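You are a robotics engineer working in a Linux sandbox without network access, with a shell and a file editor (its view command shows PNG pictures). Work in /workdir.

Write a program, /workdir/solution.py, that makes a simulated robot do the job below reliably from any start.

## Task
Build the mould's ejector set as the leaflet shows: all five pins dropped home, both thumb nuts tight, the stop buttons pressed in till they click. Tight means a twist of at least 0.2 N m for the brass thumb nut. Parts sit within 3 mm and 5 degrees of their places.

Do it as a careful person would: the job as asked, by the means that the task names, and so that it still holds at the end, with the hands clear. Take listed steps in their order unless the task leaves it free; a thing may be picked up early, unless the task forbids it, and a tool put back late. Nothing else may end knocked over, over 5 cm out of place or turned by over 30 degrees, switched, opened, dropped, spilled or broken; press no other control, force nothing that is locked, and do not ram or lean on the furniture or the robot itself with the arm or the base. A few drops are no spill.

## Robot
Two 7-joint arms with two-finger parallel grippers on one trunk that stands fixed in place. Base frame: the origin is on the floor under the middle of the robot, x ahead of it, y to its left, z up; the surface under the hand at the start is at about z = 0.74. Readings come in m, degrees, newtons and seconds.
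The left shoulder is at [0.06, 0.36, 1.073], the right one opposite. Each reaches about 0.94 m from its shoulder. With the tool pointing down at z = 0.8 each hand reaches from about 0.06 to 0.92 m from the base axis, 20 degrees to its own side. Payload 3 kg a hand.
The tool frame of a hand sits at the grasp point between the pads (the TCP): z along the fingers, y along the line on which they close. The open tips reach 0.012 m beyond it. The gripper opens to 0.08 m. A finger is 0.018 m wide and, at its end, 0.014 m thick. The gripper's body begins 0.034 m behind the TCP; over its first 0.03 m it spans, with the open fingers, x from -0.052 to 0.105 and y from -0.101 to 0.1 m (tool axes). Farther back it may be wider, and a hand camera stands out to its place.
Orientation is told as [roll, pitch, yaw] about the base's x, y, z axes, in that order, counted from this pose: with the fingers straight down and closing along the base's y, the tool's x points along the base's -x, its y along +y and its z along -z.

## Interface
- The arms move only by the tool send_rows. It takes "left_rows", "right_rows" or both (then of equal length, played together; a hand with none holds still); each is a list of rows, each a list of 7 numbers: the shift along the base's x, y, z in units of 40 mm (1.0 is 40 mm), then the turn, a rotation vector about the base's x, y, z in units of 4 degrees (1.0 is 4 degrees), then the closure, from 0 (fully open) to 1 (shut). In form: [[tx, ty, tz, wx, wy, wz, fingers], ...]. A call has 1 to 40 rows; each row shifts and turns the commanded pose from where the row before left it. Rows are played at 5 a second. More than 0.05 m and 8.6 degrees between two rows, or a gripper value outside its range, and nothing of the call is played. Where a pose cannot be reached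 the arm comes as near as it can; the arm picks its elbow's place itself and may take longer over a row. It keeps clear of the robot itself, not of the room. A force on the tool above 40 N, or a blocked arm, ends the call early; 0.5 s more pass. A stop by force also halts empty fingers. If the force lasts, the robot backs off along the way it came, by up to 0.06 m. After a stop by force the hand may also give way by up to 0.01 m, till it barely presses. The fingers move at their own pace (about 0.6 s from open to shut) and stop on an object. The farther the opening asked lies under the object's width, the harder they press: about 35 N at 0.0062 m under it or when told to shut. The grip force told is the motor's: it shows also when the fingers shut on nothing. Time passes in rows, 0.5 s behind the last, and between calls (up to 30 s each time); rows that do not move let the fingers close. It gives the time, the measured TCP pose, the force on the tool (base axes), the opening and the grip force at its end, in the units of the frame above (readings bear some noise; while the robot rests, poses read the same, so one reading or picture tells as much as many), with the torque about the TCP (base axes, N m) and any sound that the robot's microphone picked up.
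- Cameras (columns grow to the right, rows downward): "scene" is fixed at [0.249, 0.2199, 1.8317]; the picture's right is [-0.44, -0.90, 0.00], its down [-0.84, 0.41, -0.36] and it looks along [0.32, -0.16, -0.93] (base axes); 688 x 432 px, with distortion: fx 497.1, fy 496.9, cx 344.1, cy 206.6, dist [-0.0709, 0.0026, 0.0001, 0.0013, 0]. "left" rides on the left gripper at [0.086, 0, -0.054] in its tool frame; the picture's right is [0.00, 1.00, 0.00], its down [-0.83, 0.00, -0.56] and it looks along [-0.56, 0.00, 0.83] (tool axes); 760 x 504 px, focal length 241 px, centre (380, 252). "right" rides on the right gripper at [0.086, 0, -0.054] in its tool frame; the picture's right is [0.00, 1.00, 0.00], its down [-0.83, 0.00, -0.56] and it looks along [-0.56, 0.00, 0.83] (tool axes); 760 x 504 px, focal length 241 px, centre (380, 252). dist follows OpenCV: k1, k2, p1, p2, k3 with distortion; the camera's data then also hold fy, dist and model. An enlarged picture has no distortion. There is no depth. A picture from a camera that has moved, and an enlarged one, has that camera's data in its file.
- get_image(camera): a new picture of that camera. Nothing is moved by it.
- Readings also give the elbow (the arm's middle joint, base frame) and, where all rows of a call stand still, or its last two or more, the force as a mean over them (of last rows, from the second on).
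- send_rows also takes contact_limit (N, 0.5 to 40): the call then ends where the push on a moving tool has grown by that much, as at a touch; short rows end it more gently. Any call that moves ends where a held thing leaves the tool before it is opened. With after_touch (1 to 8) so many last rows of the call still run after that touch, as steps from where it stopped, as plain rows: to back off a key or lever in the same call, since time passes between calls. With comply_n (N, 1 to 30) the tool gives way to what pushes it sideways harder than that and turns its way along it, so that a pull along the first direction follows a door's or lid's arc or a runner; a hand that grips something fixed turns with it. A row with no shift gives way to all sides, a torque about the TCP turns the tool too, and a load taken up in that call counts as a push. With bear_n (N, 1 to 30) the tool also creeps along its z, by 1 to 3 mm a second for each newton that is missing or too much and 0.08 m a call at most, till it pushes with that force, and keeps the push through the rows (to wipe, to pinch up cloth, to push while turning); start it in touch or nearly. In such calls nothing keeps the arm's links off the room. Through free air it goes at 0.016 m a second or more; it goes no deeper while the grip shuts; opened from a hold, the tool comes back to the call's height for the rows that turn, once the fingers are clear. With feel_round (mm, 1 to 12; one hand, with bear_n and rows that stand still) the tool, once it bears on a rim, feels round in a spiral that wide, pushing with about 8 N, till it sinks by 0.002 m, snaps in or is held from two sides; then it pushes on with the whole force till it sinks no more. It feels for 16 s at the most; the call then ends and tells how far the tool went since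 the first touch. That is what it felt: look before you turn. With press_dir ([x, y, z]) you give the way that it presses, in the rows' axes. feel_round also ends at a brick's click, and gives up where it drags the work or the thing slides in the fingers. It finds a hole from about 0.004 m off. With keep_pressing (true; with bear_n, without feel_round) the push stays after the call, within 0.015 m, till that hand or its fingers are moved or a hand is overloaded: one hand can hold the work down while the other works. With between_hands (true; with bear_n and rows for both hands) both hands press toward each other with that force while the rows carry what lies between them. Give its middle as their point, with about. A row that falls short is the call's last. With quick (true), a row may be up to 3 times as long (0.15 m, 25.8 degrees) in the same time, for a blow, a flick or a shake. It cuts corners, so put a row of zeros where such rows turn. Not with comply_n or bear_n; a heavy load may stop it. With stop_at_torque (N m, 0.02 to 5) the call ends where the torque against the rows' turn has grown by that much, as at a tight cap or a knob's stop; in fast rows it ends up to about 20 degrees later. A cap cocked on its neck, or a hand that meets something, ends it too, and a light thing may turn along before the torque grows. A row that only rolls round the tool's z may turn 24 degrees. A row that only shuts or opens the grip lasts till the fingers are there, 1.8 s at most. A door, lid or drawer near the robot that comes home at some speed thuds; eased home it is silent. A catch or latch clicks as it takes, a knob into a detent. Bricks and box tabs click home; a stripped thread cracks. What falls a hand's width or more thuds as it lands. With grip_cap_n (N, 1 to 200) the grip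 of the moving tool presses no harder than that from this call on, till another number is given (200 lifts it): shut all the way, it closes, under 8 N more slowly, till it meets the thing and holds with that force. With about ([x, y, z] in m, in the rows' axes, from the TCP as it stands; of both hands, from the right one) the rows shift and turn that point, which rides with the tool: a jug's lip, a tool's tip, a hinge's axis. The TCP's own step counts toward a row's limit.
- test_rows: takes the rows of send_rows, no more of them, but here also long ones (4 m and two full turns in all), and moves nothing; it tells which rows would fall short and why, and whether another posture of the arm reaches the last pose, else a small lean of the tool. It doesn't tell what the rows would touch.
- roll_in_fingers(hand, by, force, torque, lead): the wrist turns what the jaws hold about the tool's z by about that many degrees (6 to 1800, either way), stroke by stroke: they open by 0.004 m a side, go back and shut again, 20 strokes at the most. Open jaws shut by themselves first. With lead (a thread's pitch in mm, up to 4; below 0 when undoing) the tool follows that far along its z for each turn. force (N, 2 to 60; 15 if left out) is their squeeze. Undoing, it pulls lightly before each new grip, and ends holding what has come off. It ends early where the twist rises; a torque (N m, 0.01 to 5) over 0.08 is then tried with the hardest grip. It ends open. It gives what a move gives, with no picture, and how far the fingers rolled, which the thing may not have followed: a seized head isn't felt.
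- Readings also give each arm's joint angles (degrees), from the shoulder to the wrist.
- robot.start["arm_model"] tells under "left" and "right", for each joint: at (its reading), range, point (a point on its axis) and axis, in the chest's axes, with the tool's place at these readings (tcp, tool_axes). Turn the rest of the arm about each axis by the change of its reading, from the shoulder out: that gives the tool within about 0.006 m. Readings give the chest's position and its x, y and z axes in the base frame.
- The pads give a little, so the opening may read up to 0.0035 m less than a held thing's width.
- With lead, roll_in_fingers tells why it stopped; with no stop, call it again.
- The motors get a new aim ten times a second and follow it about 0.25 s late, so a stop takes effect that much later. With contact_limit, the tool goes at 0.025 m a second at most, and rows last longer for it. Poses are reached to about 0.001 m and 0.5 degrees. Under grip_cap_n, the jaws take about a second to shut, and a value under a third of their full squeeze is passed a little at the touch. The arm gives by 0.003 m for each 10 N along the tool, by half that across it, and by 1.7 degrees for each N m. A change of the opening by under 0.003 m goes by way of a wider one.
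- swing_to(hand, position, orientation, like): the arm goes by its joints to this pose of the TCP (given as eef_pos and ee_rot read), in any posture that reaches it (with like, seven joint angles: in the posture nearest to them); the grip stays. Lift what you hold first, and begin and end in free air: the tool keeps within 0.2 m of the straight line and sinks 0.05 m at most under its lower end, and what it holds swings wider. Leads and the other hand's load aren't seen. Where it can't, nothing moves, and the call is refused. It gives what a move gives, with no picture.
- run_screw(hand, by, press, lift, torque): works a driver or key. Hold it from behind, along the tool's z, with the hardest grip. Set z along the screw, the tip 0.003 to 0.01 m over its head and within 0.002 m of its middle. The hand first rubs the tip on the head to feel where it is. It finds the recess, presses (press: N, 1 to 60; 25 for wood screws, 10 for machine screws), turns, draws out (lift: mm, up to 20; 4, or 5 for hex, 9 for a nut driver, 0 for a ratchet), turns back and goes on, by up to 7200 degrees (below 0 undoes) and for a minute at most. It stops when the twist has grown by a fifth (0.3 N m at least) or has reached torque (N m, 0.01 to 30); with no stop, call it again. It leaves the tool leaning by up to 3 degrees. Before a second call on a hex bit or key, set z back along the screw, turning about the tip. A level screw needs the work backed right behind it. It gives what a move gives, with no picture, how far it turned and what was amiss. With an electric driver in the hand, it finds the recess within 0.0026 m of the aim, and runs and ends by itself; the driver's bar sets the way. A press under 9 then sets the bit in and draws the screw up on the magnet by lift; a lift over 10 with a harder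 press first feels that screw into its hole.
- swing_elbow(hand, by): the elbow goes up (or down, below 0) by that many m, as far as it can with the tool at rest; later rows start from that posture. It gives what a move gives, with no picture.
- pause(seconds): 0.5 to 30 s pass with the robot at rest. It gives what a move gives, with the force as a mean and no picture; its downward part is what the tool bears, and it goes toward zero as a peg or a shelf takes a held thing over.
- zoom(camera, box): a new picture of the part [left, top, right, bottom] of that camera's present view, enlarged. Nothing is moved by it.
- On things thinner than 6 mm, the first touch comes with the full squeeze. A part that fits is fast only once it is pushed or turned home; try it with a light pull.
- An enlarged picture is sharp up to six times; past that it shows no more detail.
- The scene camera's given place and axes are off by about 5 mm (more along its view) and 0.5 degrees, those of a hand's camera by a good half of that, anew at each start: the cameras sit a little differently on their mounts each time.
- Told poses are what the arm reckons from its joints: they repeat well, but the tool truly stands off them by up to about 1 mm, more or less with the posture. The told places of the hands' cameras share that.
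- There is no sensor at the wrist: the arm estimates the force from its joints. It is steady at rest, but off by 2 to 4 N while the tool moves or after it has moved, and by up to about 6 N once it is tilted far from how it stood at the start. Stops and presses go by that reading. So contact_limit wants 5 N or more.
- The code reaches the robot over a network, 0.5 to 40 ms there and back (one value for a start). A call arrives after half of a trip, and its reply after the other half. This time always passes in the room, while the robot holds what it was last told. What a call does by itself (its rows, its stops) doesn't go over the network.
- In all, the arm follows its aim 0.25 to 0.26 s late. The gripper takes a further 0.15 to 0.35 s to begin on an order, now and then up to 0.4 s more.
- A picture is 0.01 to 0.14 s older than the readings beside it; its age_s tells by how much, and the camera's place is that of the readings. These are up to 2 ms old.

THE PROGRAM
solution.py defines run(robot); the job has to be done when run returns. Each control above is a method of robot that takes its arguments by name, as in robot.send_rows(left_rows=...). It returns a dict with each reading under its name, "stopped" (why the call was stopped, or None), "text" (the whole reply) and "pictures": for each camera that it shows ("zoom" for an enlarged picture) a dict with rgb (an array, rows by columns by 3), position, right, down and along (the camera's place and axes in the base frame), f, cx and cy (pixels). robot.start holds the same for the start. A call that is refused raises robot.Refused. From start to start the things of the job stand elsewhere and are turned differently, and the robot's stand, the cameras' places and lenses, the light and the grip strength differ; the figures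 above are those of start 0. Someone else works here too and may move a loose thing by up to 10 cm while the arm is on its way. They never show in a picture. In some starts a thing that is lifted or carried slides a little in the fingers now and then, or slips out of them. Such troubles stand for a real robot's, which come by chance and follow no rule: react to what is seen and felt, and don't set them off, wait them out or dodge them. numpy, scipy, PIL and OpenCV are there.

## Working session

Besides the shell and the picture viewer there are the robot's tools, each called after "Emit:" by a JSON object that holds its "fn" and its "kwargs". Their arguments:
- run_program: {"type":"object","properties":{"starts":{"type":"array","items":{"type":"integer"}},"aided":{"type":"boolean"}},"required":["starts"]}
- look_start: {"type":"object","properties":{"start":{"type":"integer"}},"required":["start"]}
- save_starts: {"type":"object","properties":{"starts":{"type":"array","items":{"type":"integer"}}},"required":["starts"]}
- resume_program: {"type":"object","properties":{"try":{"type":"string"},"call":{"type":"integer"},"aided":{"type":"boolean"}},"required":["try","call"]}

Start 0 reads:
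clock: 0.0
left_eef_pos: [0.5049, 0.248, 1.0761]
left_ee_rot: [0.0, 0.0, 0.0]
left_contact_force: [0.0, 0.0, 0.0]
left_ft_torque: [0.0, 0.0, 0.0]
left_width: 0.0799
left_grip_force: 0.0
left_joint angles: [7.7, -15.5, 6.1, 134.8, 1.8, 60.6, 12.6]
left_elbow: [0.054, 0.352, 1.399]
right_eef_pos: [0.4724, -0.2141, 1.0702]
right_ee_rot: [0.0, -0.1, 0.0]
right_contact_force: [0.0, 0.0, 0.0]
right_ft_torque: [0.0, 0.0, 0.0]
right_width: 0.0799
right_grip_force: 0.0
right_joint angles: [10.7, -19.1, 8.3, 139.0, 3.1, 59.9, 17.0]
right_elbow: [0.0321, -0.3529, 1.3981]
chest position: [-0.0001, 0.0001, 1.0729]
chest axes: [[1.0, -0.0002, 0.0], [0.0002, 1.0, 0.0], [0.0, 0.0, 1.0]]
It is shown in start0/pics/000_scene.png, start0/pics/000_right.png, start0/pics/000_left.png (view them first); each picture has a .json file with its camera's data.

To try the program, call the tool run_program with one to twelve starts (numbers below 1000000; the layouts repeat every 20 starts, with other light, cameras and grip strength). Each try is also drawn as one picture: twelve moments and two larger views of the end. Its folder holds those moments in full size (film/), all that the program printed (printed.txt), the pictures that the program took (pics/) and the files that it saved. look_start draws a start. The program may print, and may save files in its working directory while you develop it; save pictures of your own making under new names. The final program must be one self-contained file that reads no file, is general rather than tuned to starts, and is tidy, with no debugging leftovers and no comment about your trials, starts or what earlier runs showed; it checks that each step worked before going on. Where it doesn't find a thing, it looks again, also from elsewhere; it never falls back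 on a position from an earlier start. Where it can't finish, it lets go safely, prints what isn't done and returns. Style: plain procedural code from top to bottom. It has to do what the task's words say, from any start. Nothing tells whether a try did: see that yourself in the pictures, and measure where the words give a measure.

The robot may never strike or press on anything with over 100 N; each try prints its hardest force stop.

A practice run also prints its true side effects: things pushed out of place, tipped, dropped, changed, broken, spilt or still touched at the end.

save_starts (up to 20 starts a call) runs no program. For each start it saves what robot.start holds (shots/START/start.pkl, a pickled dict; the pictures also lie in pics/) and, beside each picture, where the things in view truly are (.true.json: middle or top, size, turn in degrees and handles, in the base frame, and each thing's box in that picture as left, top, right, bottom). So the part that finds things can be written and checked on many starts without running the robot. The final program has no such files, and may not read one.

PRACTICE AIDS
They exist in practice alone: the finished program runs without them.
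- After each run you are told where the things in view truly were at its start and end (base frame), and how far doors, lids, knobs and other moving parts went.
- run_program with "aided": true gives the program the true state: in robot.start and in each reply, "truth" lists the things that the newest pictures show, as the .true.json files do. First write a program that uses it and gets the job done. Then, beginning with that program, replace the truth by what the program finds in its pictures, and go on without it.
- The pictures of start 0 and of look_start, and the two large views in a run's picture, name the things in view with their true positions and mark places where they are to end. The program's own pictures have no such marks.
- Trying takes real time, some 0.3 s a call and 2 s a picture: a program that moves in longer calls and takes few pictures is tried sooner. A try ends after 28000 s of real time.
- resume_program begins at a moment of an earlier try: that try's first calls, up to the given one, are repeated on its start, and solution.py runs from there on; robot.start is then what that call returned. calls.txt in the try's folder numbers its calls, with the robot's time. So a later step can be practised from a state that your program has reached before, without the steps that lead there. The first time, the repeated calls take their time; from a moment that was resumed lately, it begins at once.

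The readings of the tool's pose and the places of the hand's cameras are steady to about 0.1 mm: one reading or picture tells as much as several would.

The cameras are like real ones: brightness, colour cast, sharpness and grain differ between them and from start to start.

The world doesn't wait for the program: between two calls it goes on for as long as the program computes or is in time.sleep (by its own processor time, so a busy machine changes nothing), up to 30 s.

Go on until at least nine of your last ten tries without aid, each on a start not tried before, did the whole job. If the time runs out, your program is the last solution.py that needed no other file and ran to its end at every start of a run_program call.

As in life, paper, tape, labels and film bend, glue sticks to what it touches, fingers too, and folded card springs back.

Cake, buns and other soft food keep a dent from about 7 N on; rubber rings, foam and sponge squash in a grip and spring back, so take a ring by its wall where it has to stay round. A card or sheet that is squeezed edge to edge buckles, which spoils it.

```bash
cd /workdir; ls -laR . | head -50; cat start0/pics/*.json
```

```text
.:
total 16
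drwxr-xr-x  4 agent agent 4096 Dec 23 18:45 .
drwxr-xr-x 22 root  root  4096 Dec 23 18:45 ..
drwxr-xr-x  2 agent agent 4096 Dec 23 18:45 pics
drwxr-xr-x  3 agent agent 4096 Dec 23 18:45 start0

./pics:
total 8
drwxr-xr-x 2 agent agent 4096 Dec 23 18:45 .
drwxr-xr-x 4 agent agent 4096 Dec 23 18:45 ..

./start0:
total 12
drwxr-xr-x 3 agent agent 4096 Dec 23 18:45 .
drwxr-xr-x 4 agent agent 4096 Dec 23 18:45 ..
drwxr-xr-x 2 agent agent 4096 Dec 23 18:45 pics

./start0/pics:
total 1268
drwxr-xr-x 2 agent agent   4096 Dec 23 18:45 .
drwxr-xr-x 3 agent agent   4096 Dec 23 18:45 ..
-rw-r--r-- 1 agent agent    192 Jan  1  1970 000_left.json
-rw-r--r-- 1 agent agent 413807 Jan  1  1970 000_left.png
-rw-r--r-- 1 agent agent    197 Jan  1  1970 000_right.json
-rw-r--r-- 1 agent agent 444603 Jan  1  1970 000_right.png
-rw-r--r-- 1 agent agent    276 Jan  1  1970 000_scene.json
-rw-r--r-- 1 agent agent 413666 Jan  1  1970 000_scene.png
{"position": [0.4186, 0.2473, 1.1298], "right": [0.0, 1.0, -0.0013], "down": [0.8267, 0.0007, 0.5628], "along": [0.5628, -0.001, -0.8267], "f": 241.0, "cx": 380.0, "cy": 252.0, "age_s": 0.023}{"position": [0.3862, -0.2136, 1.1246], "right": [-0.0006, 1.0, -0.0017], "down": [0.8263, 0.0015, 0.5632], "along": [0.5632, -0.001, -0.8263], "f": 241.0, "cx": 380.0, "cy": 252.0, "age_s": 0.024}{"position": [0.249, 0.2199, 1.8317], "right": [-0.4377, -0.8991, 0.0], "down": [-0.8393, 0.4086, -0.3586], "along": [0.3224, -0.1569, -0.9335], "f": 497.1, "cx": 344.1, "cy": 206.6, "fy": 496.9, "dist": [-0.0709, 0.0026, 0.0001, 0.0013, 0], "model": "radial", "age_s": 0.044}
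```

View /workdir/start0/pics/000_scene.png

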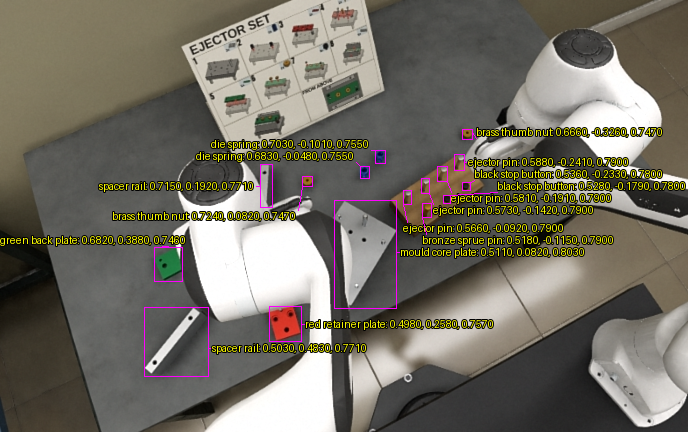

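View /workdir/start0/pics/000_right.png

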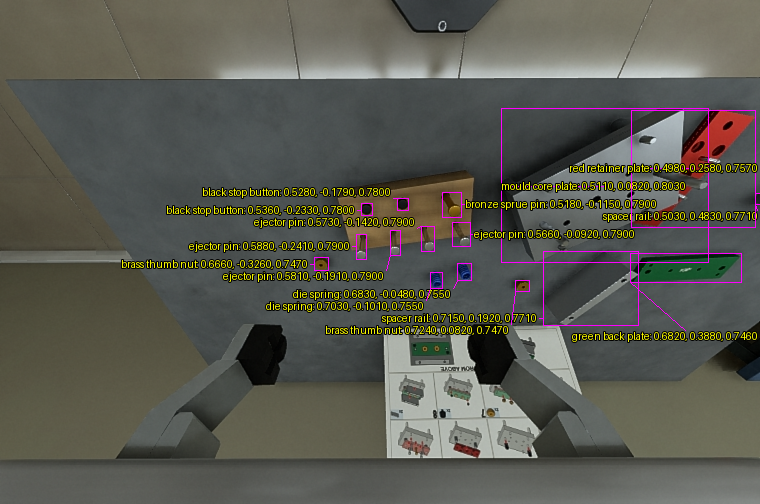

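View /workdir/start0/pics/000_left.png

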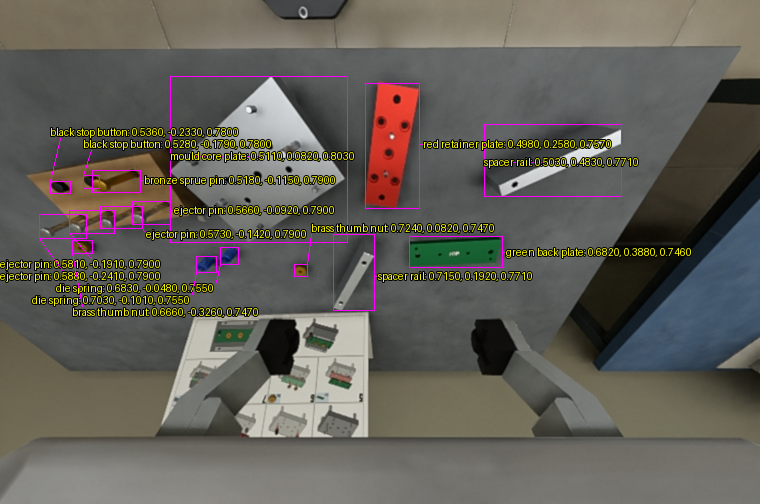

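Emit:
{"fn": "save_starts", "kwargs": {"starts": [0,1,2,3,4,5,6,7,8,9,10,11,12,13,14,15,16,17,18,19]}}

```text
shots/0: start.pkl, pics/000_scene.true.json, pics/000_right.true.json, pics/000_left.true.json
shots/1: start.pkl, pics/000_scene.true.json, pics/000_right.true.json, pics/000_left.true.json
shots/2: start.pkl, pics/000_scene.true.json, pics/000_right.true.json, pics/000_left.true.json
shots/3: start.pkl, pics/000_scene.true.json, pics/000_right.true.json, pics/000_left.true.json
shots/4: start.pkl, pics/000_scene.true.json, pics/000_right.true.json, pics/000_left.true.json
shots/5: start.pkl, pics/000_scene.true.json, pics/000_right.true.json, pics/000_left.true.json
shots/6: start.pkl, pics/000_scene.true.json, pics/000_right.true.json, pics/000_left.true.json
shots/7: start.pkl, pics/000_scene.true.json, pics/000_right.true.json, pics/000_left.true.json
shots/8: start.pkl, pics/000_scene.true.json, pics/000_right.true.json, pics/000_left.true.json
shots/9: start.pkl, pics/000_scene.true.json, pics/000_right.true.json, pics/000_left.true.json
shots/10: start.pkl, pics/000_scene.true.json, pics/000_right.true.json, pics/000_left.true.json
shots/11: start.pkl, pics/000_scene.true.json, pics/000_right.true.json, pics/000_left.true.json
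shots/12: start.pkl, pics/000_scene.true.json, pics/000_right.true.json, pics/000_left.true.json
shots/13: start.pkl, pics/000_scene.true.json, pics/000_right.true.json, pics/000_left.true.json
shots/14: start.pkl, pics/000_scene.true.json, pics/000_right.true.json, pics/000_left.true.json
shots/15: start.pkl, pics/000_scene.true.json, pics/000_right.true.json, pics/000_left.true.json
shots/16: start.pkl, pics/000_scene.true.json, pics/000_right.true.json, pics/000_left.true.json
shots/17: start.pkl, pics/000_scene.true.json, pics/000_right.true.json, pics/000_left.true.json
shots/18: start.pkl, pics/000_scene.true.json, pics/000_right.true.json, pics/000_left.true.json
shots/19: start.pkl, pics/000_scene.true.json, pics/000_right.true.json, pics/000_left.true.json
```

```bash
cd /workdir; nproc; free -g; python3 -V; python3 -c "import cv2, scipy, numpy; print(cv2.__version__, scipy.__version__, numpy.__version__)"; pip list 2>/dev/null | head -50
```

```text
2
               total        used        free      shared  buff/cache   available
Mem:               3           0           3           0           0           3
Swap:              0           0           0
Python 3.13.15
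4.12.0 1.16.1 2.3.5
```

```bash
cd /workdir; ls shots/0 shots/0/pics; cat shots/0/pics/000_scene.true.json; echo; python3 -c "
import pickle,pprint
d=pickle.load(open('shots/0/start.pkl','rb'))
for k,v in d.items():
    if k=='pictures':
        for c,p in v.items(): print(c,{a:(b if a!='rgb' else b.shape) for a,b in p.items()})
    else: print(k,':',v)
"
```

```text
shots/0:
pics
start.pkl

shots/0/pics:
000_left.json
000_left.png
000_left.true.json
000_right.json
000_right.png
000_right.true.json
000_scene.json
000_scene.png
000_scene.true.json
{"time_s": 0.0, "things": [{"name": "mould core plate", "centre": [0.511, 0.082, 0.803], "size": [0.19, 0.132, 0.126], "yaw": 122.0, "tilt": 0, "foot_top_z": [0.74, 0.866], "box": [334, 200, 396, 308]}, {"name": "ejector pin", "centre": [0.566, -0.092, 0.79], "size": [0.014, 0.014, 0.088], "yaw": -81.0, "tilt": 0, "foot_top_z": [0.746, 0.834], "box": [403, 190, 411, 204]}, {"name": "ejector pin", "centre": [0.573, -0.142, 0.79], "size": [0.014, 0.014, 0.088], "yaw": -81.0, "tilt": 0, "foot_top_z": [0.746, 0.834], "box": [421, 178, 429, 193]}, {"name": "ejector pin", "centre": [0.581, -0.191, 0.79], "size": [0.014, 0.014, 0.088], "yaw": -81.0, "tilt": 0, "foot_top_z": [0.746, 0.834], "box": [437, 166, 447, 181]}, {"name": "ejector pin", "centre": [0.588, -0.241, 0.79], "size": [0.014, 0.014, 0.088], "yaw": -81.0, "tilt": 0, "foot_top_z": [0.746, 0.834], "box": [454, 154, 464, 170]}, {"name": "bronze sprue pin", "centre": [0.518, -0.115, 0.79], "size": [0.016, 0.016, 0.088], "yaw": -81.0, "tilt": 0, "foot_top_z": [0.746, 0.834], "box": [422, 203, 431, 217]}, {"name": "die spring", "centre": [0.683, -0.048, 0.755], "size": [0.02, 0.02, 0.03], "yaw": 60.0, "tilt": 0, "foot_top_z": [0.74, 0.77], "box": [360, 166, 369, 178]}, {"name":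 "spacer rail", "centre": [0.503, 0.483, 0.771], "size": [0.15, 0.018, 0.062], "yaw": -62.0, "tilt": 0, "foot_top_z": [0.74, 0.802], "box": [144, 307, 208, 376]}, {"name": "die spring", "centre": [0.703, -0.101, 0.755], "size": [0.02, 0.02, 0.03], "yaw": -18.0, "tilt": 0, "foot_top_z": [0.74, 0.77], "box": [375, 150, 385, 163]}, {"name": "spacer rail", "centre": [0.715, 0.192, 0.771], "size": [0.15, 0.018, 0.062], "yaw": -27.0, "tilt": 0, "foot_top_z": [0.74, 0.802], "box": [260, 164, 272, 207]}, {"name": "red retainer plate", "centre": [0.498, 0.258, 0.757], "size": [0.17, 0.054, 0.035], "yaw": -8.0, "tilt": 0, "foot_top_z": [0.74, 0.775], "box": [269, 306, 301, 341]}, {"name": "green back plate", "centre": [0.682, 0.388, 0.746], "size": [0.17, 0.054, 0.012], "yaw": 94.0, "tilt": 0, "foot_top_z": [0.74, 0.752], "box": [154, 247, 182, 281]}, {"name": "brass thumb nut", "centre": [0.724, 0.082, 0.747], "size": [0.025, 0.025, 0.015], "yaw": -55.0, "tilt": 0, "foot_top_z": [0.74, 0.755], "box": [302, 176, 312, 186]}, {"name": "black stop button", "centre": [0.528, -0.179, 0.78], "size": [0.016, 0.016, 0.018], "yaw": -81.0, "tilt": 0, "foot_top_z": [0.771, 0.789], "box": [443, 195, 450, 203]}, {"name": "brass thumb nut", "centre": [0.666, -0.326, 0.747], "size": [0.025, 0.025, 0.015], "yaw": -84.0, "tilt": 0, "foot_top_z": [0.74, 0.755], "box": [462, 129, 472, 139]}, {"name": "black stop button", "centre": [0.536, -0.233, 0.78], "size": [0.016, 0.016, 0.018], "yaw": -81.0, "tilt": 0, "foot_top_z": [0.771, 0.789], "box": [462, 182, 470, 190]}]}
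stopped : None
text : clock: 0.0
left_eef_pos: [0.5049, 0.248, 1.0761]
left_ee_rot: [0.0, 0.0, 0.0]
left_contact_force: [0.0, 0.0, 0.0]
left_ft_torque: [0.0, 0.0, 0.0]
left_width: 0.0799
left_grip_force: 0.0
left_joint angles: [7.7, -15.5, 6.1, 134.8, 1.8, 60.6, 12.6]
left_elbow: [0.054, 0.352, 1.399]
right_eef_pos: [0.4724, -0.2141, 1.0702]
right_ee_rot: [0.0, -0.1, 0.0]
right_contact_force: [0.0, 0.0, 0.0]
right_ft_torque: [0.0, 0.0, 0.0]
right_width: 0.0799
right_grip_force: 0.0
right_joint angles: [10.7, -19.1, 8.3, 139.0, 3.1, 59.9, 17.0]
right_elbow: [0.0321, -0.3529, 1.3981]
chest position: [-0.0001, 0.0001, 1.0729]
chest axes: [[1.0, -0.0002, 0.0], [0.0002, 1.0, 0.0], [0.0, 0.0, 1.0]]
clock : 0.0
left_eef_pos : [0.5049, 0.248, 1.0761]
left_ee_rot : [0.0, 0.0, 0.0]
left_contact_force : [0.0, 0.0, 0.0]
left_ft_torque : [0.0, 0.0, 0.0]
left_width : 0.0799
left_grip_force : 0.0
left_joint angles : [7.7, -15.5, 6.1, 134.8, 1.8, 60.6, 12.6]
left_elbow : [0.054, 0.352, 1.399]
right_eef_pos : [0.4724, -0.2141, 1.0702]
right_ee_rot : [0.0, -0.1, 0.0]
right_contact_force : [0.0, 0.0, 0.0]
right_ft_torque : [0.0, 0.0, 0.0]
right_width : 0.0799
right_grip_force : 0.0
right_joint angles : [10.7, -19.1, 8.3, 139.0, 3.1, 59.9, 17.0]
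right_elbow : [0.0321, -0.3529, 1.3981]
chest position : [-0.0001, 0.0001, 1.0729]
chest axes : [[1.0, -0.0002, 0.0], [0.0002, 1.0, 0.0], [0.0, 0.0, 1.0]]
scene {'position': array([0.249 , 0.2199, 1.8317]), 'right': array([-0.4377, -0.8991,  0.    ]), 'down': array([-0.8393,  0.4086, -0.3586]), 'along': array([ 0.3224, -0.1569, -0.9335]), 'f': 497.1, 'cx': 344.1, 'cy': 206.6, 'fy': 496.9, 'dist': array([-0.0709,  0.0026,  0.0001,  0.0013,  0.    ]), 'model': 'radial', 'age_s': 0.044, 'rgb': (432, 688, 3)}
right {'position': array([ 0.3862, -0.2136,  1.1246]), 'right': array([-6.0e-04,  1.0e+00, -1.7e-03]), 'down': array([0.8263, 0.0015, 0.5632]), 'along': array([ 0.5632, -0.001 , -0.8263]), 'f': 241.0, 'cx': 380.0, 'cy': 252.0, 'age_s': 0.024, 'rgb': (504, 760, 3)}
left {'position': array([0.4186, 0.2473, 1.1298]), 'right': array([ 0.    ,  1.    , -0.0013]), 'down': array([8.267e-01, 7.000e-04, 5.628e-01]), 'along': array([ 0.5628, -0.001 , -0.8267]), 'f': 241.0, 'cx': 380.0, 'cy': 252.0, 'age_s': 0.023, 'rgb': (504, 760, 3)}
arm_model : {'left': {'at': [7.74, -15.5, 6.05, 134.77, 1.84, 60.62, 12.64], 'range': [[-164.0, 164.0], [-99.0, 99.0], [-164.0, 164.0], [6.0, 174.0], [-164.0, 164.0], [-33.0, 179.0], [-209.0, 119.0]], 'point': [[0.06, 0.36, 0.0], [0.06, 0.36, 0.0], [-0.0237, 0.3714, 0.3045], [0.0535, 0.3521, 0.3264], [0.4189, 0.2673, 0.2102], [0.4189, 0.2673, 0.2102], [0.5049, 0.248, 0.1032]], 'axis': [[0.0, 0.0, -1.0], [0.1346, 0.9909, 0.0], [0.2648, -0.036, -0.9636], [0.2346, 0.9717, 0.0282], [-0.8506, 0.1911, 0.4899], [0.2194, 0.9756, 0.0002], [-0.0008, 0.0, 1.0]], 'slides': [False, False, False, False, False, False, False], 'tcp': [0.505, 0.248, 0.0032], 'tool_axes': [[-1.0, 0.0006, -0.0008], [0.0006, 1.0, 0.0], [0.0008, 0.0, -1.0]]}, 'right': {'at': [10.66, -19.11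, 8.33, 139.02, 3.08, 59.87, 16.99], 'range': [[-164.0, 164.0], [-99.0, 99.0], [-164.0, 164.0], [6.0, 174.0], [-164.0, 164.0], [-33.0, 179.0], [-209.0, 119.0]], 'point': [[0.06, -0.36, 0.0], [0.06, -0.36, 0.0], [-0.0417, -0.3791, 0.2986], [0.0319, -0.3531, 0.3253], [0.3879, -0.2398, 0.2043], [0.3879, -0.2398, 0.2043], [0.4723, -0.2141, 0.0974]], 'axis': [[0.0, 0.0, 1.0], [-0.185, 0.9827, 0.0], [-0.3217, -0.0606, 0.9449], [-0.3177, 0.947, -0.0474], [0.8278, 0.2526, -0.5009], [-0.2924, 0.9563, -0.001], [0.0015, -0.0006, -1.0]], 'slides': [False, False, False, False, False, False, False], 'tcp': [0.4724, -0.2142, -0.0026], 'tool_axes': [[-1.0, -0.0001, -0.0015], [-0.0001, 1.0, -0.0006], [0.0015, -0.0006, -1.0]]}}
```

```bash
cd /workdir; python3 -c "
import json,pickle
import numpy as np
from PIL import Image
for s in range(20):
    th={}
    for c in ['scene','left','right']:
        for t in json.load(open(f'shots/{s}/pics/000_{c}.true.json'))['things']:
            th[(t['name'],tuple(t['centre']))]=t
    d=pickle.load(open(f'shots/{s}/start.pkl','rb'))
    print('---',s,d['left_eef_pos'],d['right_eef_pos'],d['pictures']['scene']['position'],d['pictures']['left']['f'],d['pictures']['right']['f'], d['chest position'])
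    if s<4:
      for k in sorted(th): t=th[k]; print('  ',t['name'],t['centre'],t['size'],t['yaw'],t['foot_top_z'])
    else:
      print('  ',[(t['name'][:6],t['centre'][:2],t['yaw']) for k,t in sorted(th.items()) if 'pin' not in t['name'] and 'button' not in t['name']])
for j in range(2):
  W=Image.new('RGB',(688*3,432*4))
  for i in range(12):
    s=j*12+i
    if s>=20: break
    d=pickle.load(open(f'shots/{s}/start.pkl','rb'))
    W.paste(Image.fromarray(d['pictures']['scene']['rgb']),(688*(i%3),432*(i//3)))
  W.save(f'pics/scenes{j}.png')
"
```

```text
--- 0 [0.5049, 0.248, 1.0761] [0.4724, -0.2141, 1.0702] [0.249  0.2199 1.8317] 241.0 241.0 [-0.0001, 0.0001, 1.0729]
   black stop button [0.528, -0.179, 0.78] [0.016, 0.016, 0.018] -81.0 [0.771, 0.789]
   black stop button [0.536, -0.233, 0.78] [0.016, 0.016, 0.018] -81.0 [0.771, 0.789]
   brass thumb nut [0.666, -0.326, 0.747] [0.025, 0.025, 0.015] -84.0 [0.74, 0.755]
   brass thumb nut [0.724, 0.082, 0.747] [0.025, 0.025, 0.015] -55.0 [0.74, 0.755]
   bronze sprue pin [0.518, -0.115, 0.79] [0.016, 0.016, 0.088] -81.0 [0.746, 0.834]
   die spring [0.683, -0.048, 0.755] [0.02, 0.02, 0.03] 60.0 [0.74, 0.77]
   die spring [0.703, -0.101, 0.755] [0.02, 0.02, 0.03] -18.0 [0.74, 0.77]
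   ejector pin [0.566, -0.092, 0.79] [0.014, 0.014, 0.088] -81.0 [0.746, 0.834]
   ejector pin [0.573, -0.142, 0.79] [0.014, 0.014, 0.088] -81.0 [0.746, 0.834]
   ejector pin [0.581, -0.191, 0.79] [0.014, 0.014, 0.088] -81.0 [0.746, 0.834]
   ejector pin [0.588, -0.241, 0.79] [0.014, 0.014, 0.088] -81.0 [0.746, 0.834]
   green back plate [0.682, 0.388, 0.746] [0.17, 0.054, 0.012] 94.0 [0.74, 0.752]
   mould core plate [0.511, 0.082, 0.803] [0.19, 0.132, 0.126] 122.0 [0.74, 0.866]
   red retainer plate [0.498, 0.258, 0.757] [0.17, 0.054, 0.035] -8.0 [0.74, 0.775]
   spacer rail [0.503, 0.483, 0.771] [0.15, 0.018, 0.062] -62.0 [0.74, 0.802]
   spacer rail [0.715, 0.192, 0.771] [0.15, 0.018, 0.062] -27.0 [0.74, 0.802]
--- 1 [0.6143, 0.1838, 1.121] [0.512, -0.2434, 1.0572] [0.2037 1.1522 1.5867] 241.0 241.0 [-0.0, 0.0001, 1.073]
   black stop button [0.593, -0.235, 0.78] [0.016, 0.016, 0.018] -92.0 [0.771, 0.789]
   black stop button [0.595, -0.18, 0.78] [0.016, 0.016, 0.018] -92.0 [0.771, 0.789]
   brass thumb nut [0.383, -0.097, 0.747] [0.025, 0.025, 0.015] -160.0 [0.74, 0.755]
   brass thumb nut [0.504, -0.251, 0.747] [0.025, 0.025, 0.015] 149.0 [0.74, 0.755]
   bronze sprue pin [0.597, -0.115, 0.79] [0.016, 0.016, 0.088] -92.0 [0.746, 0.834]
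   die spring [0.612, 0.119, 0.755] [0.02, 0.02, 0.03] 115.0 [0.74, 0.77]
   die spring [0.664, 0.014, 0.755] [0.02, 0.02, 0.03] -91.0 [0.74, 0.77]
   ejector pin [0.643, -0.251, 0.79] [0.014, 0.014, 0.088] -92.0 [0.746, 0.834]
   ejector pin [0.644, -0.201, 0.79] [0.014, 0.014, 0.088] -92.0 [0.746, 0.834]
   ejector pin [0.645, -0.151, 0.79] [0.014, 0.014, 0.088] -92.0 [0.746, 0.834]
   ejector pin [0.647, -0.101, 0.79] [0.014, 0.014, 0.088] -92.0 [0.746, 0.834]
   green back plate [0.381, 0.321, 0.746] [0.17, 0.054, 0.012] -91.0 [0.74, 0.752]
   mould core plate [0.461, 0.079, 0.803] [0.19, 0.132, 0.126] -51.0 [0.74, 0.866]
   red retainer plate [0.679, 0.264, 0.757] [0.17, 0.054, 0.035] -96.0 [0.74, 0.775]
   spacer rail [0.499, 0.392, 0.771] [0.15, 0.018, 0.062] 17.0 [0.74, 0.802]
   spacer rail [0.704, 0.476, 0.771] [0.15, 0.018, 0.062] -140.0 [0.74, 0.802]
--- 2 [0.5536, 0.1123, 1.0655] [0.5398, -0.3205, 1.0343] [ 0.2941 -0.8843  1.2052] 241.0 241.0 [0.0001, -0.0, 1.0729]
   black stop button [0.654, -0.267, 0.78] [0.016, 0.016, 0.018] -85.0 [0.771, 0.789]
   black stop button [0.659, -0.322, 0.78] [0.016, 0.016, 0.018] -85.0 [0.771, 0.789]
   brass thumb nut [0.434, -0.13, 0.747] [0.025, 0.025, 0.015] 1.0 [0.74, 0.755]
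   brass thumb nut [0.534, -0.108, 0.747] [0.025, 0.025, 0.015] -173.0 [0.74, 0.755]
   bronze sprue pin [0.649, -0.202, 0.79] [0.016, 0.016, 0.088] -85.0 [0.746, 0.834]
   die spring [0.516, -0.256, 0.755] [0.02, 0.02, 0.03] -138.0 [0.74, 0.77]
   die spring [0.527, -0.46, 0.755] [0.02, 0.02, 0.03] 27.0 [0.74, 0.77]
   ejector pin [0.698, -0.183, 0.79] [0.014, 0.014, 0.088] -85.0 [0.746, 0.834]
   ejector pin [0.702, -0.233, 0.79] [0.014, 0.014, 0.088] -85.0 [0.746, 0.834]
   ejector pin [0.706, -0.283, 0.79] [0.014, 0.014, 0.088] -85.0 [0.746, 0.834]
   ejector pin [0.71, -0.333, 0.79] [0.014, 0.014, 0.088] -85.0 [0.746, 0.834]
   green back plate [0.398, 0.211, 0.746] [0.17, 0.054, 0.012] -114.0 [0.74, 0.752]
   mould core plate [0.626, 0.026, 0.803] [0.19, 0.132, 0.126] 4.0 [0.74, 0.866]
   red retainer plate [0.561, 0.157, 0.757] [0.17, 0.054, 0.035] -2.0 [0.74, 0.775]
   spacer rail [0.608, 0.485, 0.771] [0.15, 0.018, 0.062] 42.0 [0.74, 0.802]
   spacer rail [0.626, 0.267, 0.771] [0.15, 0.018, 0.062] 128.0 [0.74, 0.802]
--- 3 [0.4069, 0.055, 1.1153] [0.5077, -0.3493, 1.1195] [ 0.3292 -1.3259  1.9699] 241.0 241.0 [0.0, -0.0, 1.073]
   black stop button [0.686, -0.402, 0.78] [0.016, 0.016, 0.018] -96.0 [0.771, 0.789]
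   black stop button [0.692, -0.348, 0.78] [0.016, 0.016, 0.018] -96.0 [0.771, 0.789]
   brass thumb nut [0.453, -0.181, 0.747] [0.025, 0.025, 0.015] -118.0 [0.74, 0.755]
   brass thumb nut [0.515, -0.25, 0.747] [0.025, 0.025, 0.015] 16.0 [0.74, 0.755]
   bronze sprue pin [0.699, -0.283, 0.79] [0.016, 0.016, 0.088] -96.0 [0.746, 0.834]
   die spring [0.468, -0.066, 0.755] [0.02, 0.02, 0.03] -167.0 [0.74, 0.77]
   die spring [0.505, -0.336, 0.755] [0.02, 0.02, 0.03] 126.0 [0.74, 0.77]
   ejector pin [0.734, -0.422, 0.79] [0.014, 0.014, 0.088] -96.0 [0.746, 0.834]
   ejector pin [0.739, -0.373, 0.79] [0.014, 0.014, 0.088] -96.0 [0.746, 0.834]
   ejector pin [0.745, -0.323, 0.79] [0.014, 0.014, 0.088] -96.0 [0.746, 0.834]
   ejector pin [0.75, -0.273, 0.79] [0.014, 0.014, 0.088] -96.0 [0.746, 0.834]
   green back plate [0.564, 0.453, 0.746] [0.17, 0.054, 0.012] 131.0 [0.74, 0.752]
   mould core plate [0.61, -0.075, 0.803] [0.19, 0.132, 0.126] -103.0 [0.74, 0.866]
   red retainer plate [0.668, 0.148, 0.757] [0.17, 0.054, 0.035] 136.0 [0.74, 0.775]
   spacer rail [0.483, 0.068, 0.771] [0.15, 0.018, 0.062] -6.0 [0.74, 0.802]
   spacer rail [0.84, 0.395, 0.771] [0.15, 0.018, 0.062] 69.0 [0.74, 0.802]
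--- 4 [0.5102, 0.1881, 1.1312] [0.512, -0.248, 1.0706] [-0.0656  1.0596  1.597 ] 241.0 241.0 [-0.0001, 0.0001, 1.0731]
   [('brass ', [0.373, -0.212], 62.0), ('brass ', [0.462, -0.216], -44.0), ('die sp', [0.495, -0.155], -146.0), ('die sp', [0.612, 0.003], 99.0), ('green ', [0.601, 0.251], -170.0), ('mould ', [0.507, 0.014], 98.0), ('red re', [0.354, 0.071], -111.0), ('spacer', [0.412, 0.485], -60.0), ('spacer', [0.696, 0.374], -23.0)]
--- 5 [0.4998, 0.1779, 1.114] [0.4932, -0.3021, 1.0672] [0.0103 0.8572 1.8516] 241.0 241.0 [0.0, -0.0, 1.0728]
   [('brass ', [0.409, -0.198], 122.0), ('brass ', [0.716, 0.02], -60.0), ('die sp', [0.404, -0.286], 76.0), ('die sp', [0.657, -0.11], -137.0), ('green ', [0.518, 0.343], -166.0), ('mould ', [0.506, 0.092], 147.0), ('red re', [0.518, 0.251], 0.0), ('spacer', [0.528, 0.479], -176.0), ('spacer', [0.751, 0.426], -115.0)]
--- 6 [0.6271, 0.1284, 1.1045] [0.4613, -0.2689, 1.1291] [-0.1689 -1.2296  1.818 ] 241.0 241.0 [0.0001, 0.0, 1.0731]
   [('brass ', [0.488, -0.37], -165.0), ('brass ', [0.632, -0.093], 79.0), ('die sp', [0.394, -0.243], -140.0), ('die sp', [0.54, 0.099], -42.0), ('green ', [0.578, 0.378], 155.0), ('mould ', [0.491, -0.022], -11.0), ('red re', [0.543, 0.162], 1.0), ('spacer', [0.46, 0.485], 174.0), ('spacer', [0.729, 0.43], 118.0)]
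--- 7 [0.5532, 0.0142, 1.0698] [0.4694, -0.4469, 1.1055] [ 0.2105 -0.1927  1.8583] 241.0 241.0 [0.0001, 0.0, 1.0729]
   [('brass ', [0.307, -0.316], 148.0), ('brass ', [0.651, -0.302], 101.0), ('die sp', [0.541, -0.508], -121.0), ('die sp', [0.65, -0.346], -154.0), ('green ', [0.307, 0.088], -122.0), ('mould ', [0.492, -0.086], -81.0), ('red re', [0.338, -0.144], 76.0), ('spacer', [0.357, 0.27], -156.0), ('spacer', [0.465, 0.126], 147.0)]
--- 8 [0.583, 0.2322, 1.0601] [0.498, -0.3231, 1.0506] [ 0.0496 -0.6503  1.3101] 241.0 241.0 [0.0001, -0.0001, 1.0729]
   [('brass ', [0.39, 0.006], -116.0), ('brass ', [0.696, -0.212], -160.0), ('die sp', [0.465, -0.328], 69.0), ('die sp', [0.471, -0.124], 157.0), ('green ', [0.489, 0.358], 162.0), ('mould ', [0.63, 0.035], -100.0), ('red re', [0.449, 0.198], 52.0), ('spacer', [0.515, 0.469], 179.0), ('spacer', [0.649, 0.299], -62.0)]
--- 9 [0.6296, 0.1524, 1.106] [0.5182, -0.3921, 1.095] [ 0.0401 -0.8136  1.3243] 241.0 241.0 [0.0001, 0.0, 1.073]
   [('brass ', [0.385, -0.211], 15.0), ('brass ', [0.544, 0.025], 4.0), ('die sp', [0.458, -0.055], 125.0), ('die sp', [0.547, -0.445], -134.0), ('green ', [0.337, 0.272], 73.0), ('mould ', [0.299, -0.041], -95.0), ('red re', [0.488, 0.156], -140.0), ('spacer', [0.491, 0.503], 167.0), ('spacer', [0.531, 0.338], 51.0)]
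--- 10 [0.4986, 0.2135, 1.0347] [0.5758, -0.258, 1.0385] [0.1152 1.0786 1.715 ] 241.0 241.0 [-0.0, -0.0001, 1.0729]
   [('brass ', [0.376, -0.456], -112.0), ('brass ', [0.395, -0.118], 73.0), ('die sp', [0.451, -0.272], 32.0), ('die sp', [0.66, -0.131], -136.0), ('green ', [0.669, 0.396], 138.0), ('mould ', [0.571, 0.097], 2.0), ('red re', [0.661, 0.232], 15.0), ('spacer', [0.448, 0.473], 11.0), ('spacer', [0.462, 0.307], -110.0)]
--- 11 [0.5703, 0.2065, 1.0638] [0.6091, -0.2987, 1.1296] [ 0.0632 -0.6365  1.41  ] 241.0 241.0 [-0.0, 0.0, 1.073]
   [('brass ', [0.441, -0.128], 57.0), ('brass ', [0.47, 0.117], 64.0), ('die sp', [0.41, 0.044], 102.0), ('die sp', [0.792, -0.3], -91.0), ('green ', [0.525, 0.312], -11.0), ('mould ', [0.612, -0.031], -171.0), ('red re', [0.455, 0.207], 6.0), ('spacer', [0.472, 0.448], 61.0), ('spacer', [0.702, 0.189], 97.0)]
--- 12 [0.4077, 0.0489, 1.0869] [0.4344, -0.3281, 1.0892] [0.0414 0.0945 2.1664] 241.0 241.0 [-0.0, 0.0001, 1.073]
   [('brass ', [0.637, -0.443], -63.0), ('brass ', [0.693, -0.037], -121.0), ('die sp', [0.753, -0.105], 122.0), ('die sp', [0.765, 0.059], -144.0), ('green ', [0.502, 0.423], 162.0), ('mould ', [0.498, -0.055], -177.0), ('red re', [0.689, 0.191], 2.0), ('spacer', [0.502, 0.203], 59.0), ('spacer', [0.712, 0.325], 96.0)]
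--- 13 [0.5514, 0.1113, 1.0311] [0.5451, -0.3691, 1.1127] [ 0.1884 -0.7304  1.3765] 241.0 241.0 [-0.0, 0.0001, 1.073]
   [('brass ', [0.286, -0.037], 108.0), ('brass ', [0.626, -0.317], -51.0), ('die sp', [0.286, -0.229], 101.0), ('die sp', [0.426, 0.015], 129.0), ('green ', [0.378, 0.229], -7.0), ('mould ', [0.549, -0.022], -95.0), ('red re', [0.464, 0.134], 0.0), ('spacer', [0.326, 0.35], -42.0), ('spacer', [0.631, 0.313], 125.0)]
--- 14 [0.6673, 0.1617, 1.0954] [0.535, -0.2859, 1.0934] [0.1865 0.1148 1.9488] 241.0 241.0 [-0.0001, 0.0001, 1.073]
   [('brass ', [0.319, -0.332], 174.0), ('brass ', [0.389, 0.097], 78.0), ('die sp', [0.319, -0.148], -37.0), ('die sp', [0.406, 0.139], -172.0), ('green ', [0.412, 0.295], -119.0), ('leafle', [0.808, 0.093], -81.0), ('mould ', [0.524, -0.011], 174.0), ('red re', [0.561, 0.268], -61.0), ('spacer', [0.631, 0.492], -144.0)]
--- 15 [0.6389, 0.2832, 1.0288] [0.5374, -0.2768, 1.0429] [ 0.208  -0.6681  1.4087] 241.0 241.0 [0.0001, -0.0001, 1.073]
   [('brass ', [0.385, -0.015], 63.0), ('brass ', [0.555, -0.309], 63.0), ('die sp', [0.376, -0.15], 171.0), ('die sp', [0.487, -0.31], -179.0), ('green ', [0.399, 0.345], 5.0), ('mould ', [0.436, 0.093], 175.0), ('red re', [0.433, 0.25], 11.0), ('spacer', [0.431, 0.487], 138.0), ('spacer', [0.64, 0.398], -38.0)]
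--- 16 [0.6228, 0.2075, 1.0863] [0.5045, -0.2487, 1.1249] [-0.2135  0.965   1.6141] 241.0 241.0 [-0.0001, -0.0002, 1.0731]
   [('brass ', [0.458, -0.164], 38.0), ('brass ', [0.763, -0.01], -46.0), ('die sp', [0.495, -0.078], 112.0), ('die sp', [0.62, -0.342], -50.0), ('green ', [0.593, 0.386], -13.0), ('mould ', [0.527, 0.086], -98.0), ('red re', [0.509, 0.265], 4.0), ('spacer', [0.45, 0.552], 118.0), ('spacer', [0.848, 0.366], -7.0)]
--- 17 [0.4852, -0.0008, 1.0979] [0.4864, -0.4469, 1.1239] [0.2313 0.6467 1.5616] 241.0 241.0 [-0.0, -0.0001, 1.0729]
   [('brass ', [0.469, -0.47], -31.0), ('brass ', [0.526, -0.51], 66.0), ('die sp', [0.577, -0.527], 28.0), ('die sp', [0.779, -0.41], 65.0), ('green ', [0.327, -0.015], -93.0), ('mould ', [0.532, -0.053], 180.0), ('red re', [0.392, 0.19], -52.0), ('spacer', [0.44, 0.362], -113.0), ('spacer', [0.609, 0.163], -170.0)]
--- 18 [0.4069, 0.0544, 1.0946] [0.3782, -0.3631, 1.0941] [0.0681 0.7185 1.5348] 241.0 241.0 [0.0002, 0.0, 1.0731]
   [('brass ', [0.345, -0.3], -22.0), ('brass ', [0.744, -0.343], -49.0), ('die sp', [0.353, -0.205], 109.0), ('die sp', [0.65, -0.112], -29.0), ('green ', [0.502, 0.399], 33.0), ('mould ', [0.439, -0.081], -10.0), ('red re', [0.519, 0.199], -5.0), ('spacer', [0.411, 0.05], -1.0), ('spacer', [0.598, 0.068], 159.0)]
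--- 19 [0.4863, 0.2009, 1.0428] [0.5642, -0.3765, 1.1079] [0.116  0.1094 2.1793] 241.0 241.0 [-0.0001, -0.0001, 1.0731]
   [('brass ', [0.549, -0.198], -6.0), ('brass ', [0.7, -0.075], -126.0), ('die sp', [0.578, -0.453], -52.0), ('die sp', [0.694, 0.121], -163.0), ('green ', [0.489, 0.298], 170.0), ('mould ', [0.528, -0.016], 134.0), ('red re', [0.64, 0.193], 8.0), ('spacer', [0.579, 0.381], 168.0), ('spacer', [0.653, 0.47], -165.0)]
```

View /workdir/pics/scenes0.png

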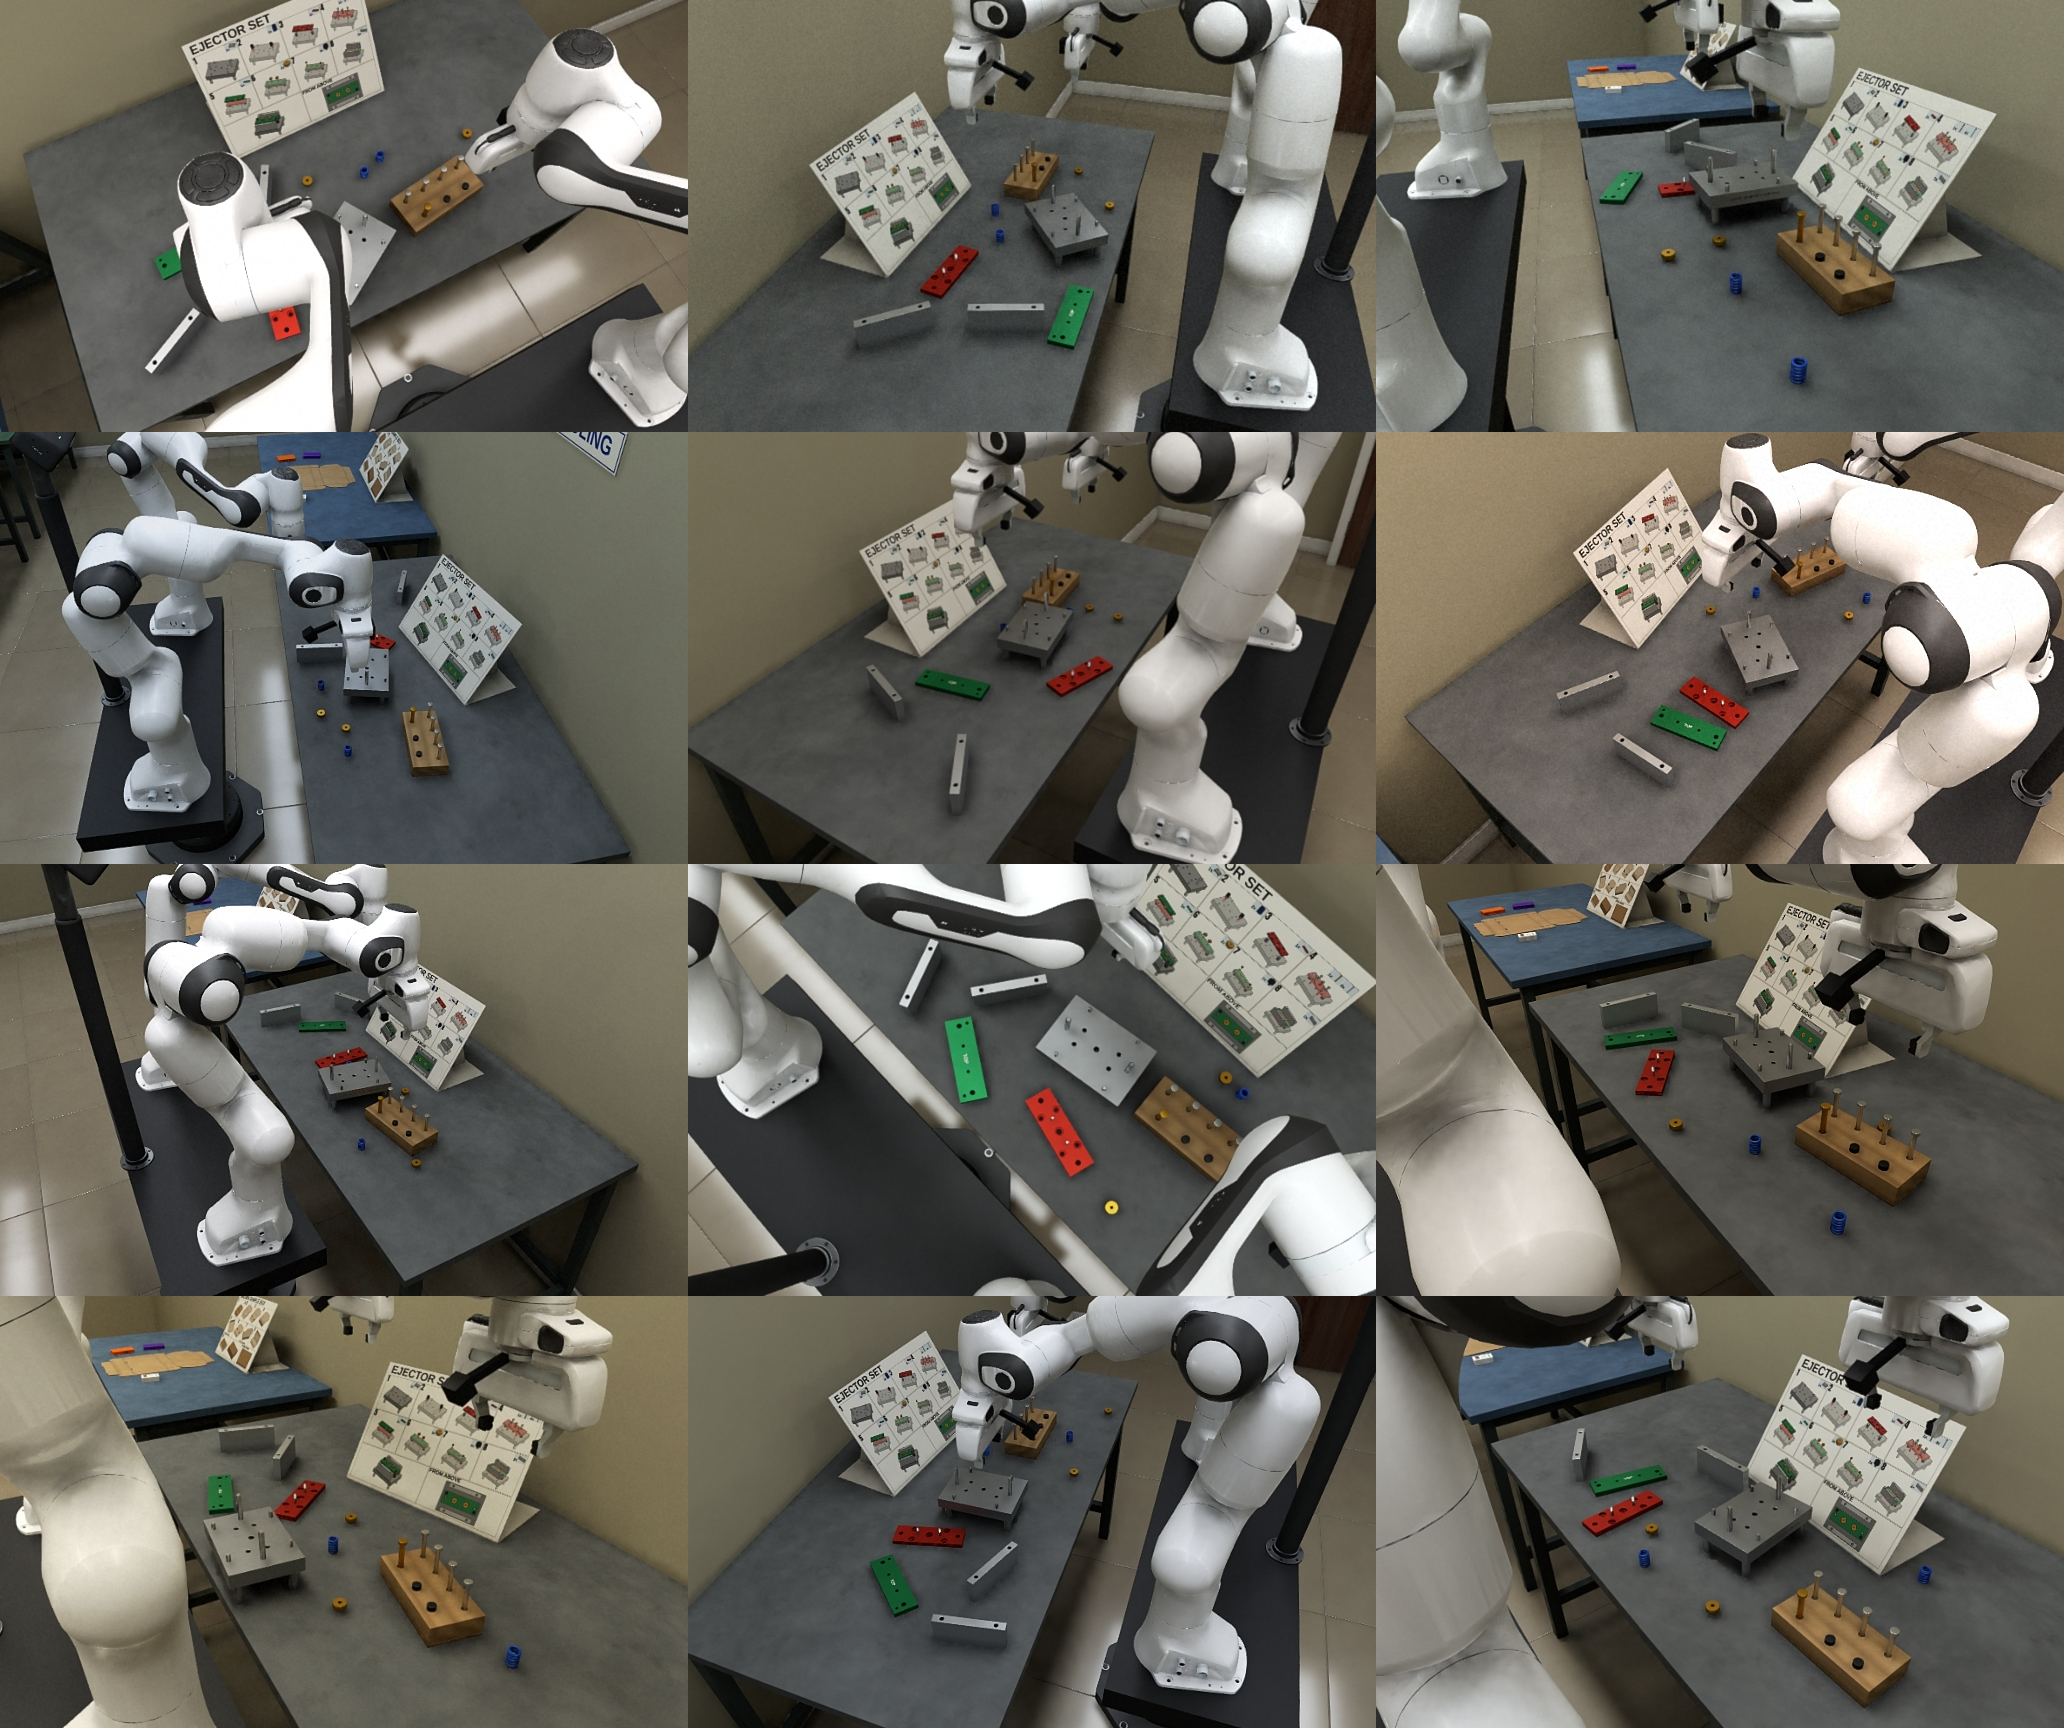

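```bash
cd /workdir; cat > solution.py <<'EOF'
import numpy as np, pickle
from scipy.spatial.transform import Rotation as Rot
def run(robot):
    st=robot.start
    print(st.keys())
    print(st.get('truth'))
    r=robot.zoom(camera='scene',box=[175,0,395,150])
    print(r.keys(), r['text'])
    print({k:(v if k!='rgb' else v.shape) for k,v in r['pictures']['zoom'].items()})
    for b in ([180,20,290,90],[270,0,380,70],[200,70,310,145],[280,40,390,120]):
        robot.zoom(camera='scene',box=b)
    def move(hand,p,yaw=0,pitch=0,g=0):
        nonlocal st
        cur=np.array(st[hand+'_eef_pos']); R0=Rot.from_euler('xyz',st[hand+'_ee_rot'],degrees=True)
        R1=Rot.from_euler('xyz',[0,pitch,yaw],degrees=True)
        d=np.array(p)-cur; w=(R1*R0.inv()).as_rotvec(degrees=True)
        n=int(max(np.ceil(np.linalg.norm(d)/0.04),np.ceil(np.linalg.norm(w)/8),1))
        st=robot.send_rows(**{hand+'_rows':[list(d/n/0.04)+list(w/n/4)+[g]]*n})
        print(st['text'], list(st.keys()), list(st.get('pictures',{}).keys()))
    move('left',[0.45,0.45,1.05])
    move('right',[0.65,-0.02,1.0],0,-25)
    r=robot.get_image(camera='right')
    print(r['text'])
    r=robot.zoom(camera='right',box=[250,150,520,330])
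    print({k:(v if k!='rgb' else v.shape) for k,v in r['pictures']['zoom'].items()})
    move('right',[0.53,0.082,1.0],0,0)
    robot.get_image(camera='right')
    robot.zoom(camera='right',box=[240,60,520,300])
    move('right',[0.58,-0.17,0.92],0,0)
    robot.get_image(camera='right')
    robot.zoom(camera='right',box=[240,60,520,300])
    move('left',[0.52,0.258,0.9])
    robot.get_image(camera='left')
    robot.zoom(camera='left',box=[240,30,520,300])
    move('left',[0.69,0.388,0.88])
    robot.get_image(camera='left')
    robot.zoom(camera='left',box=[240,60,520,300])
    move('left',[0.51,0.483,0.92])
    robot.get_image(camera='left')
    robot.zoom(camera='left',box=[240,60,520,300])
EOF
```

```text
(no output)
```

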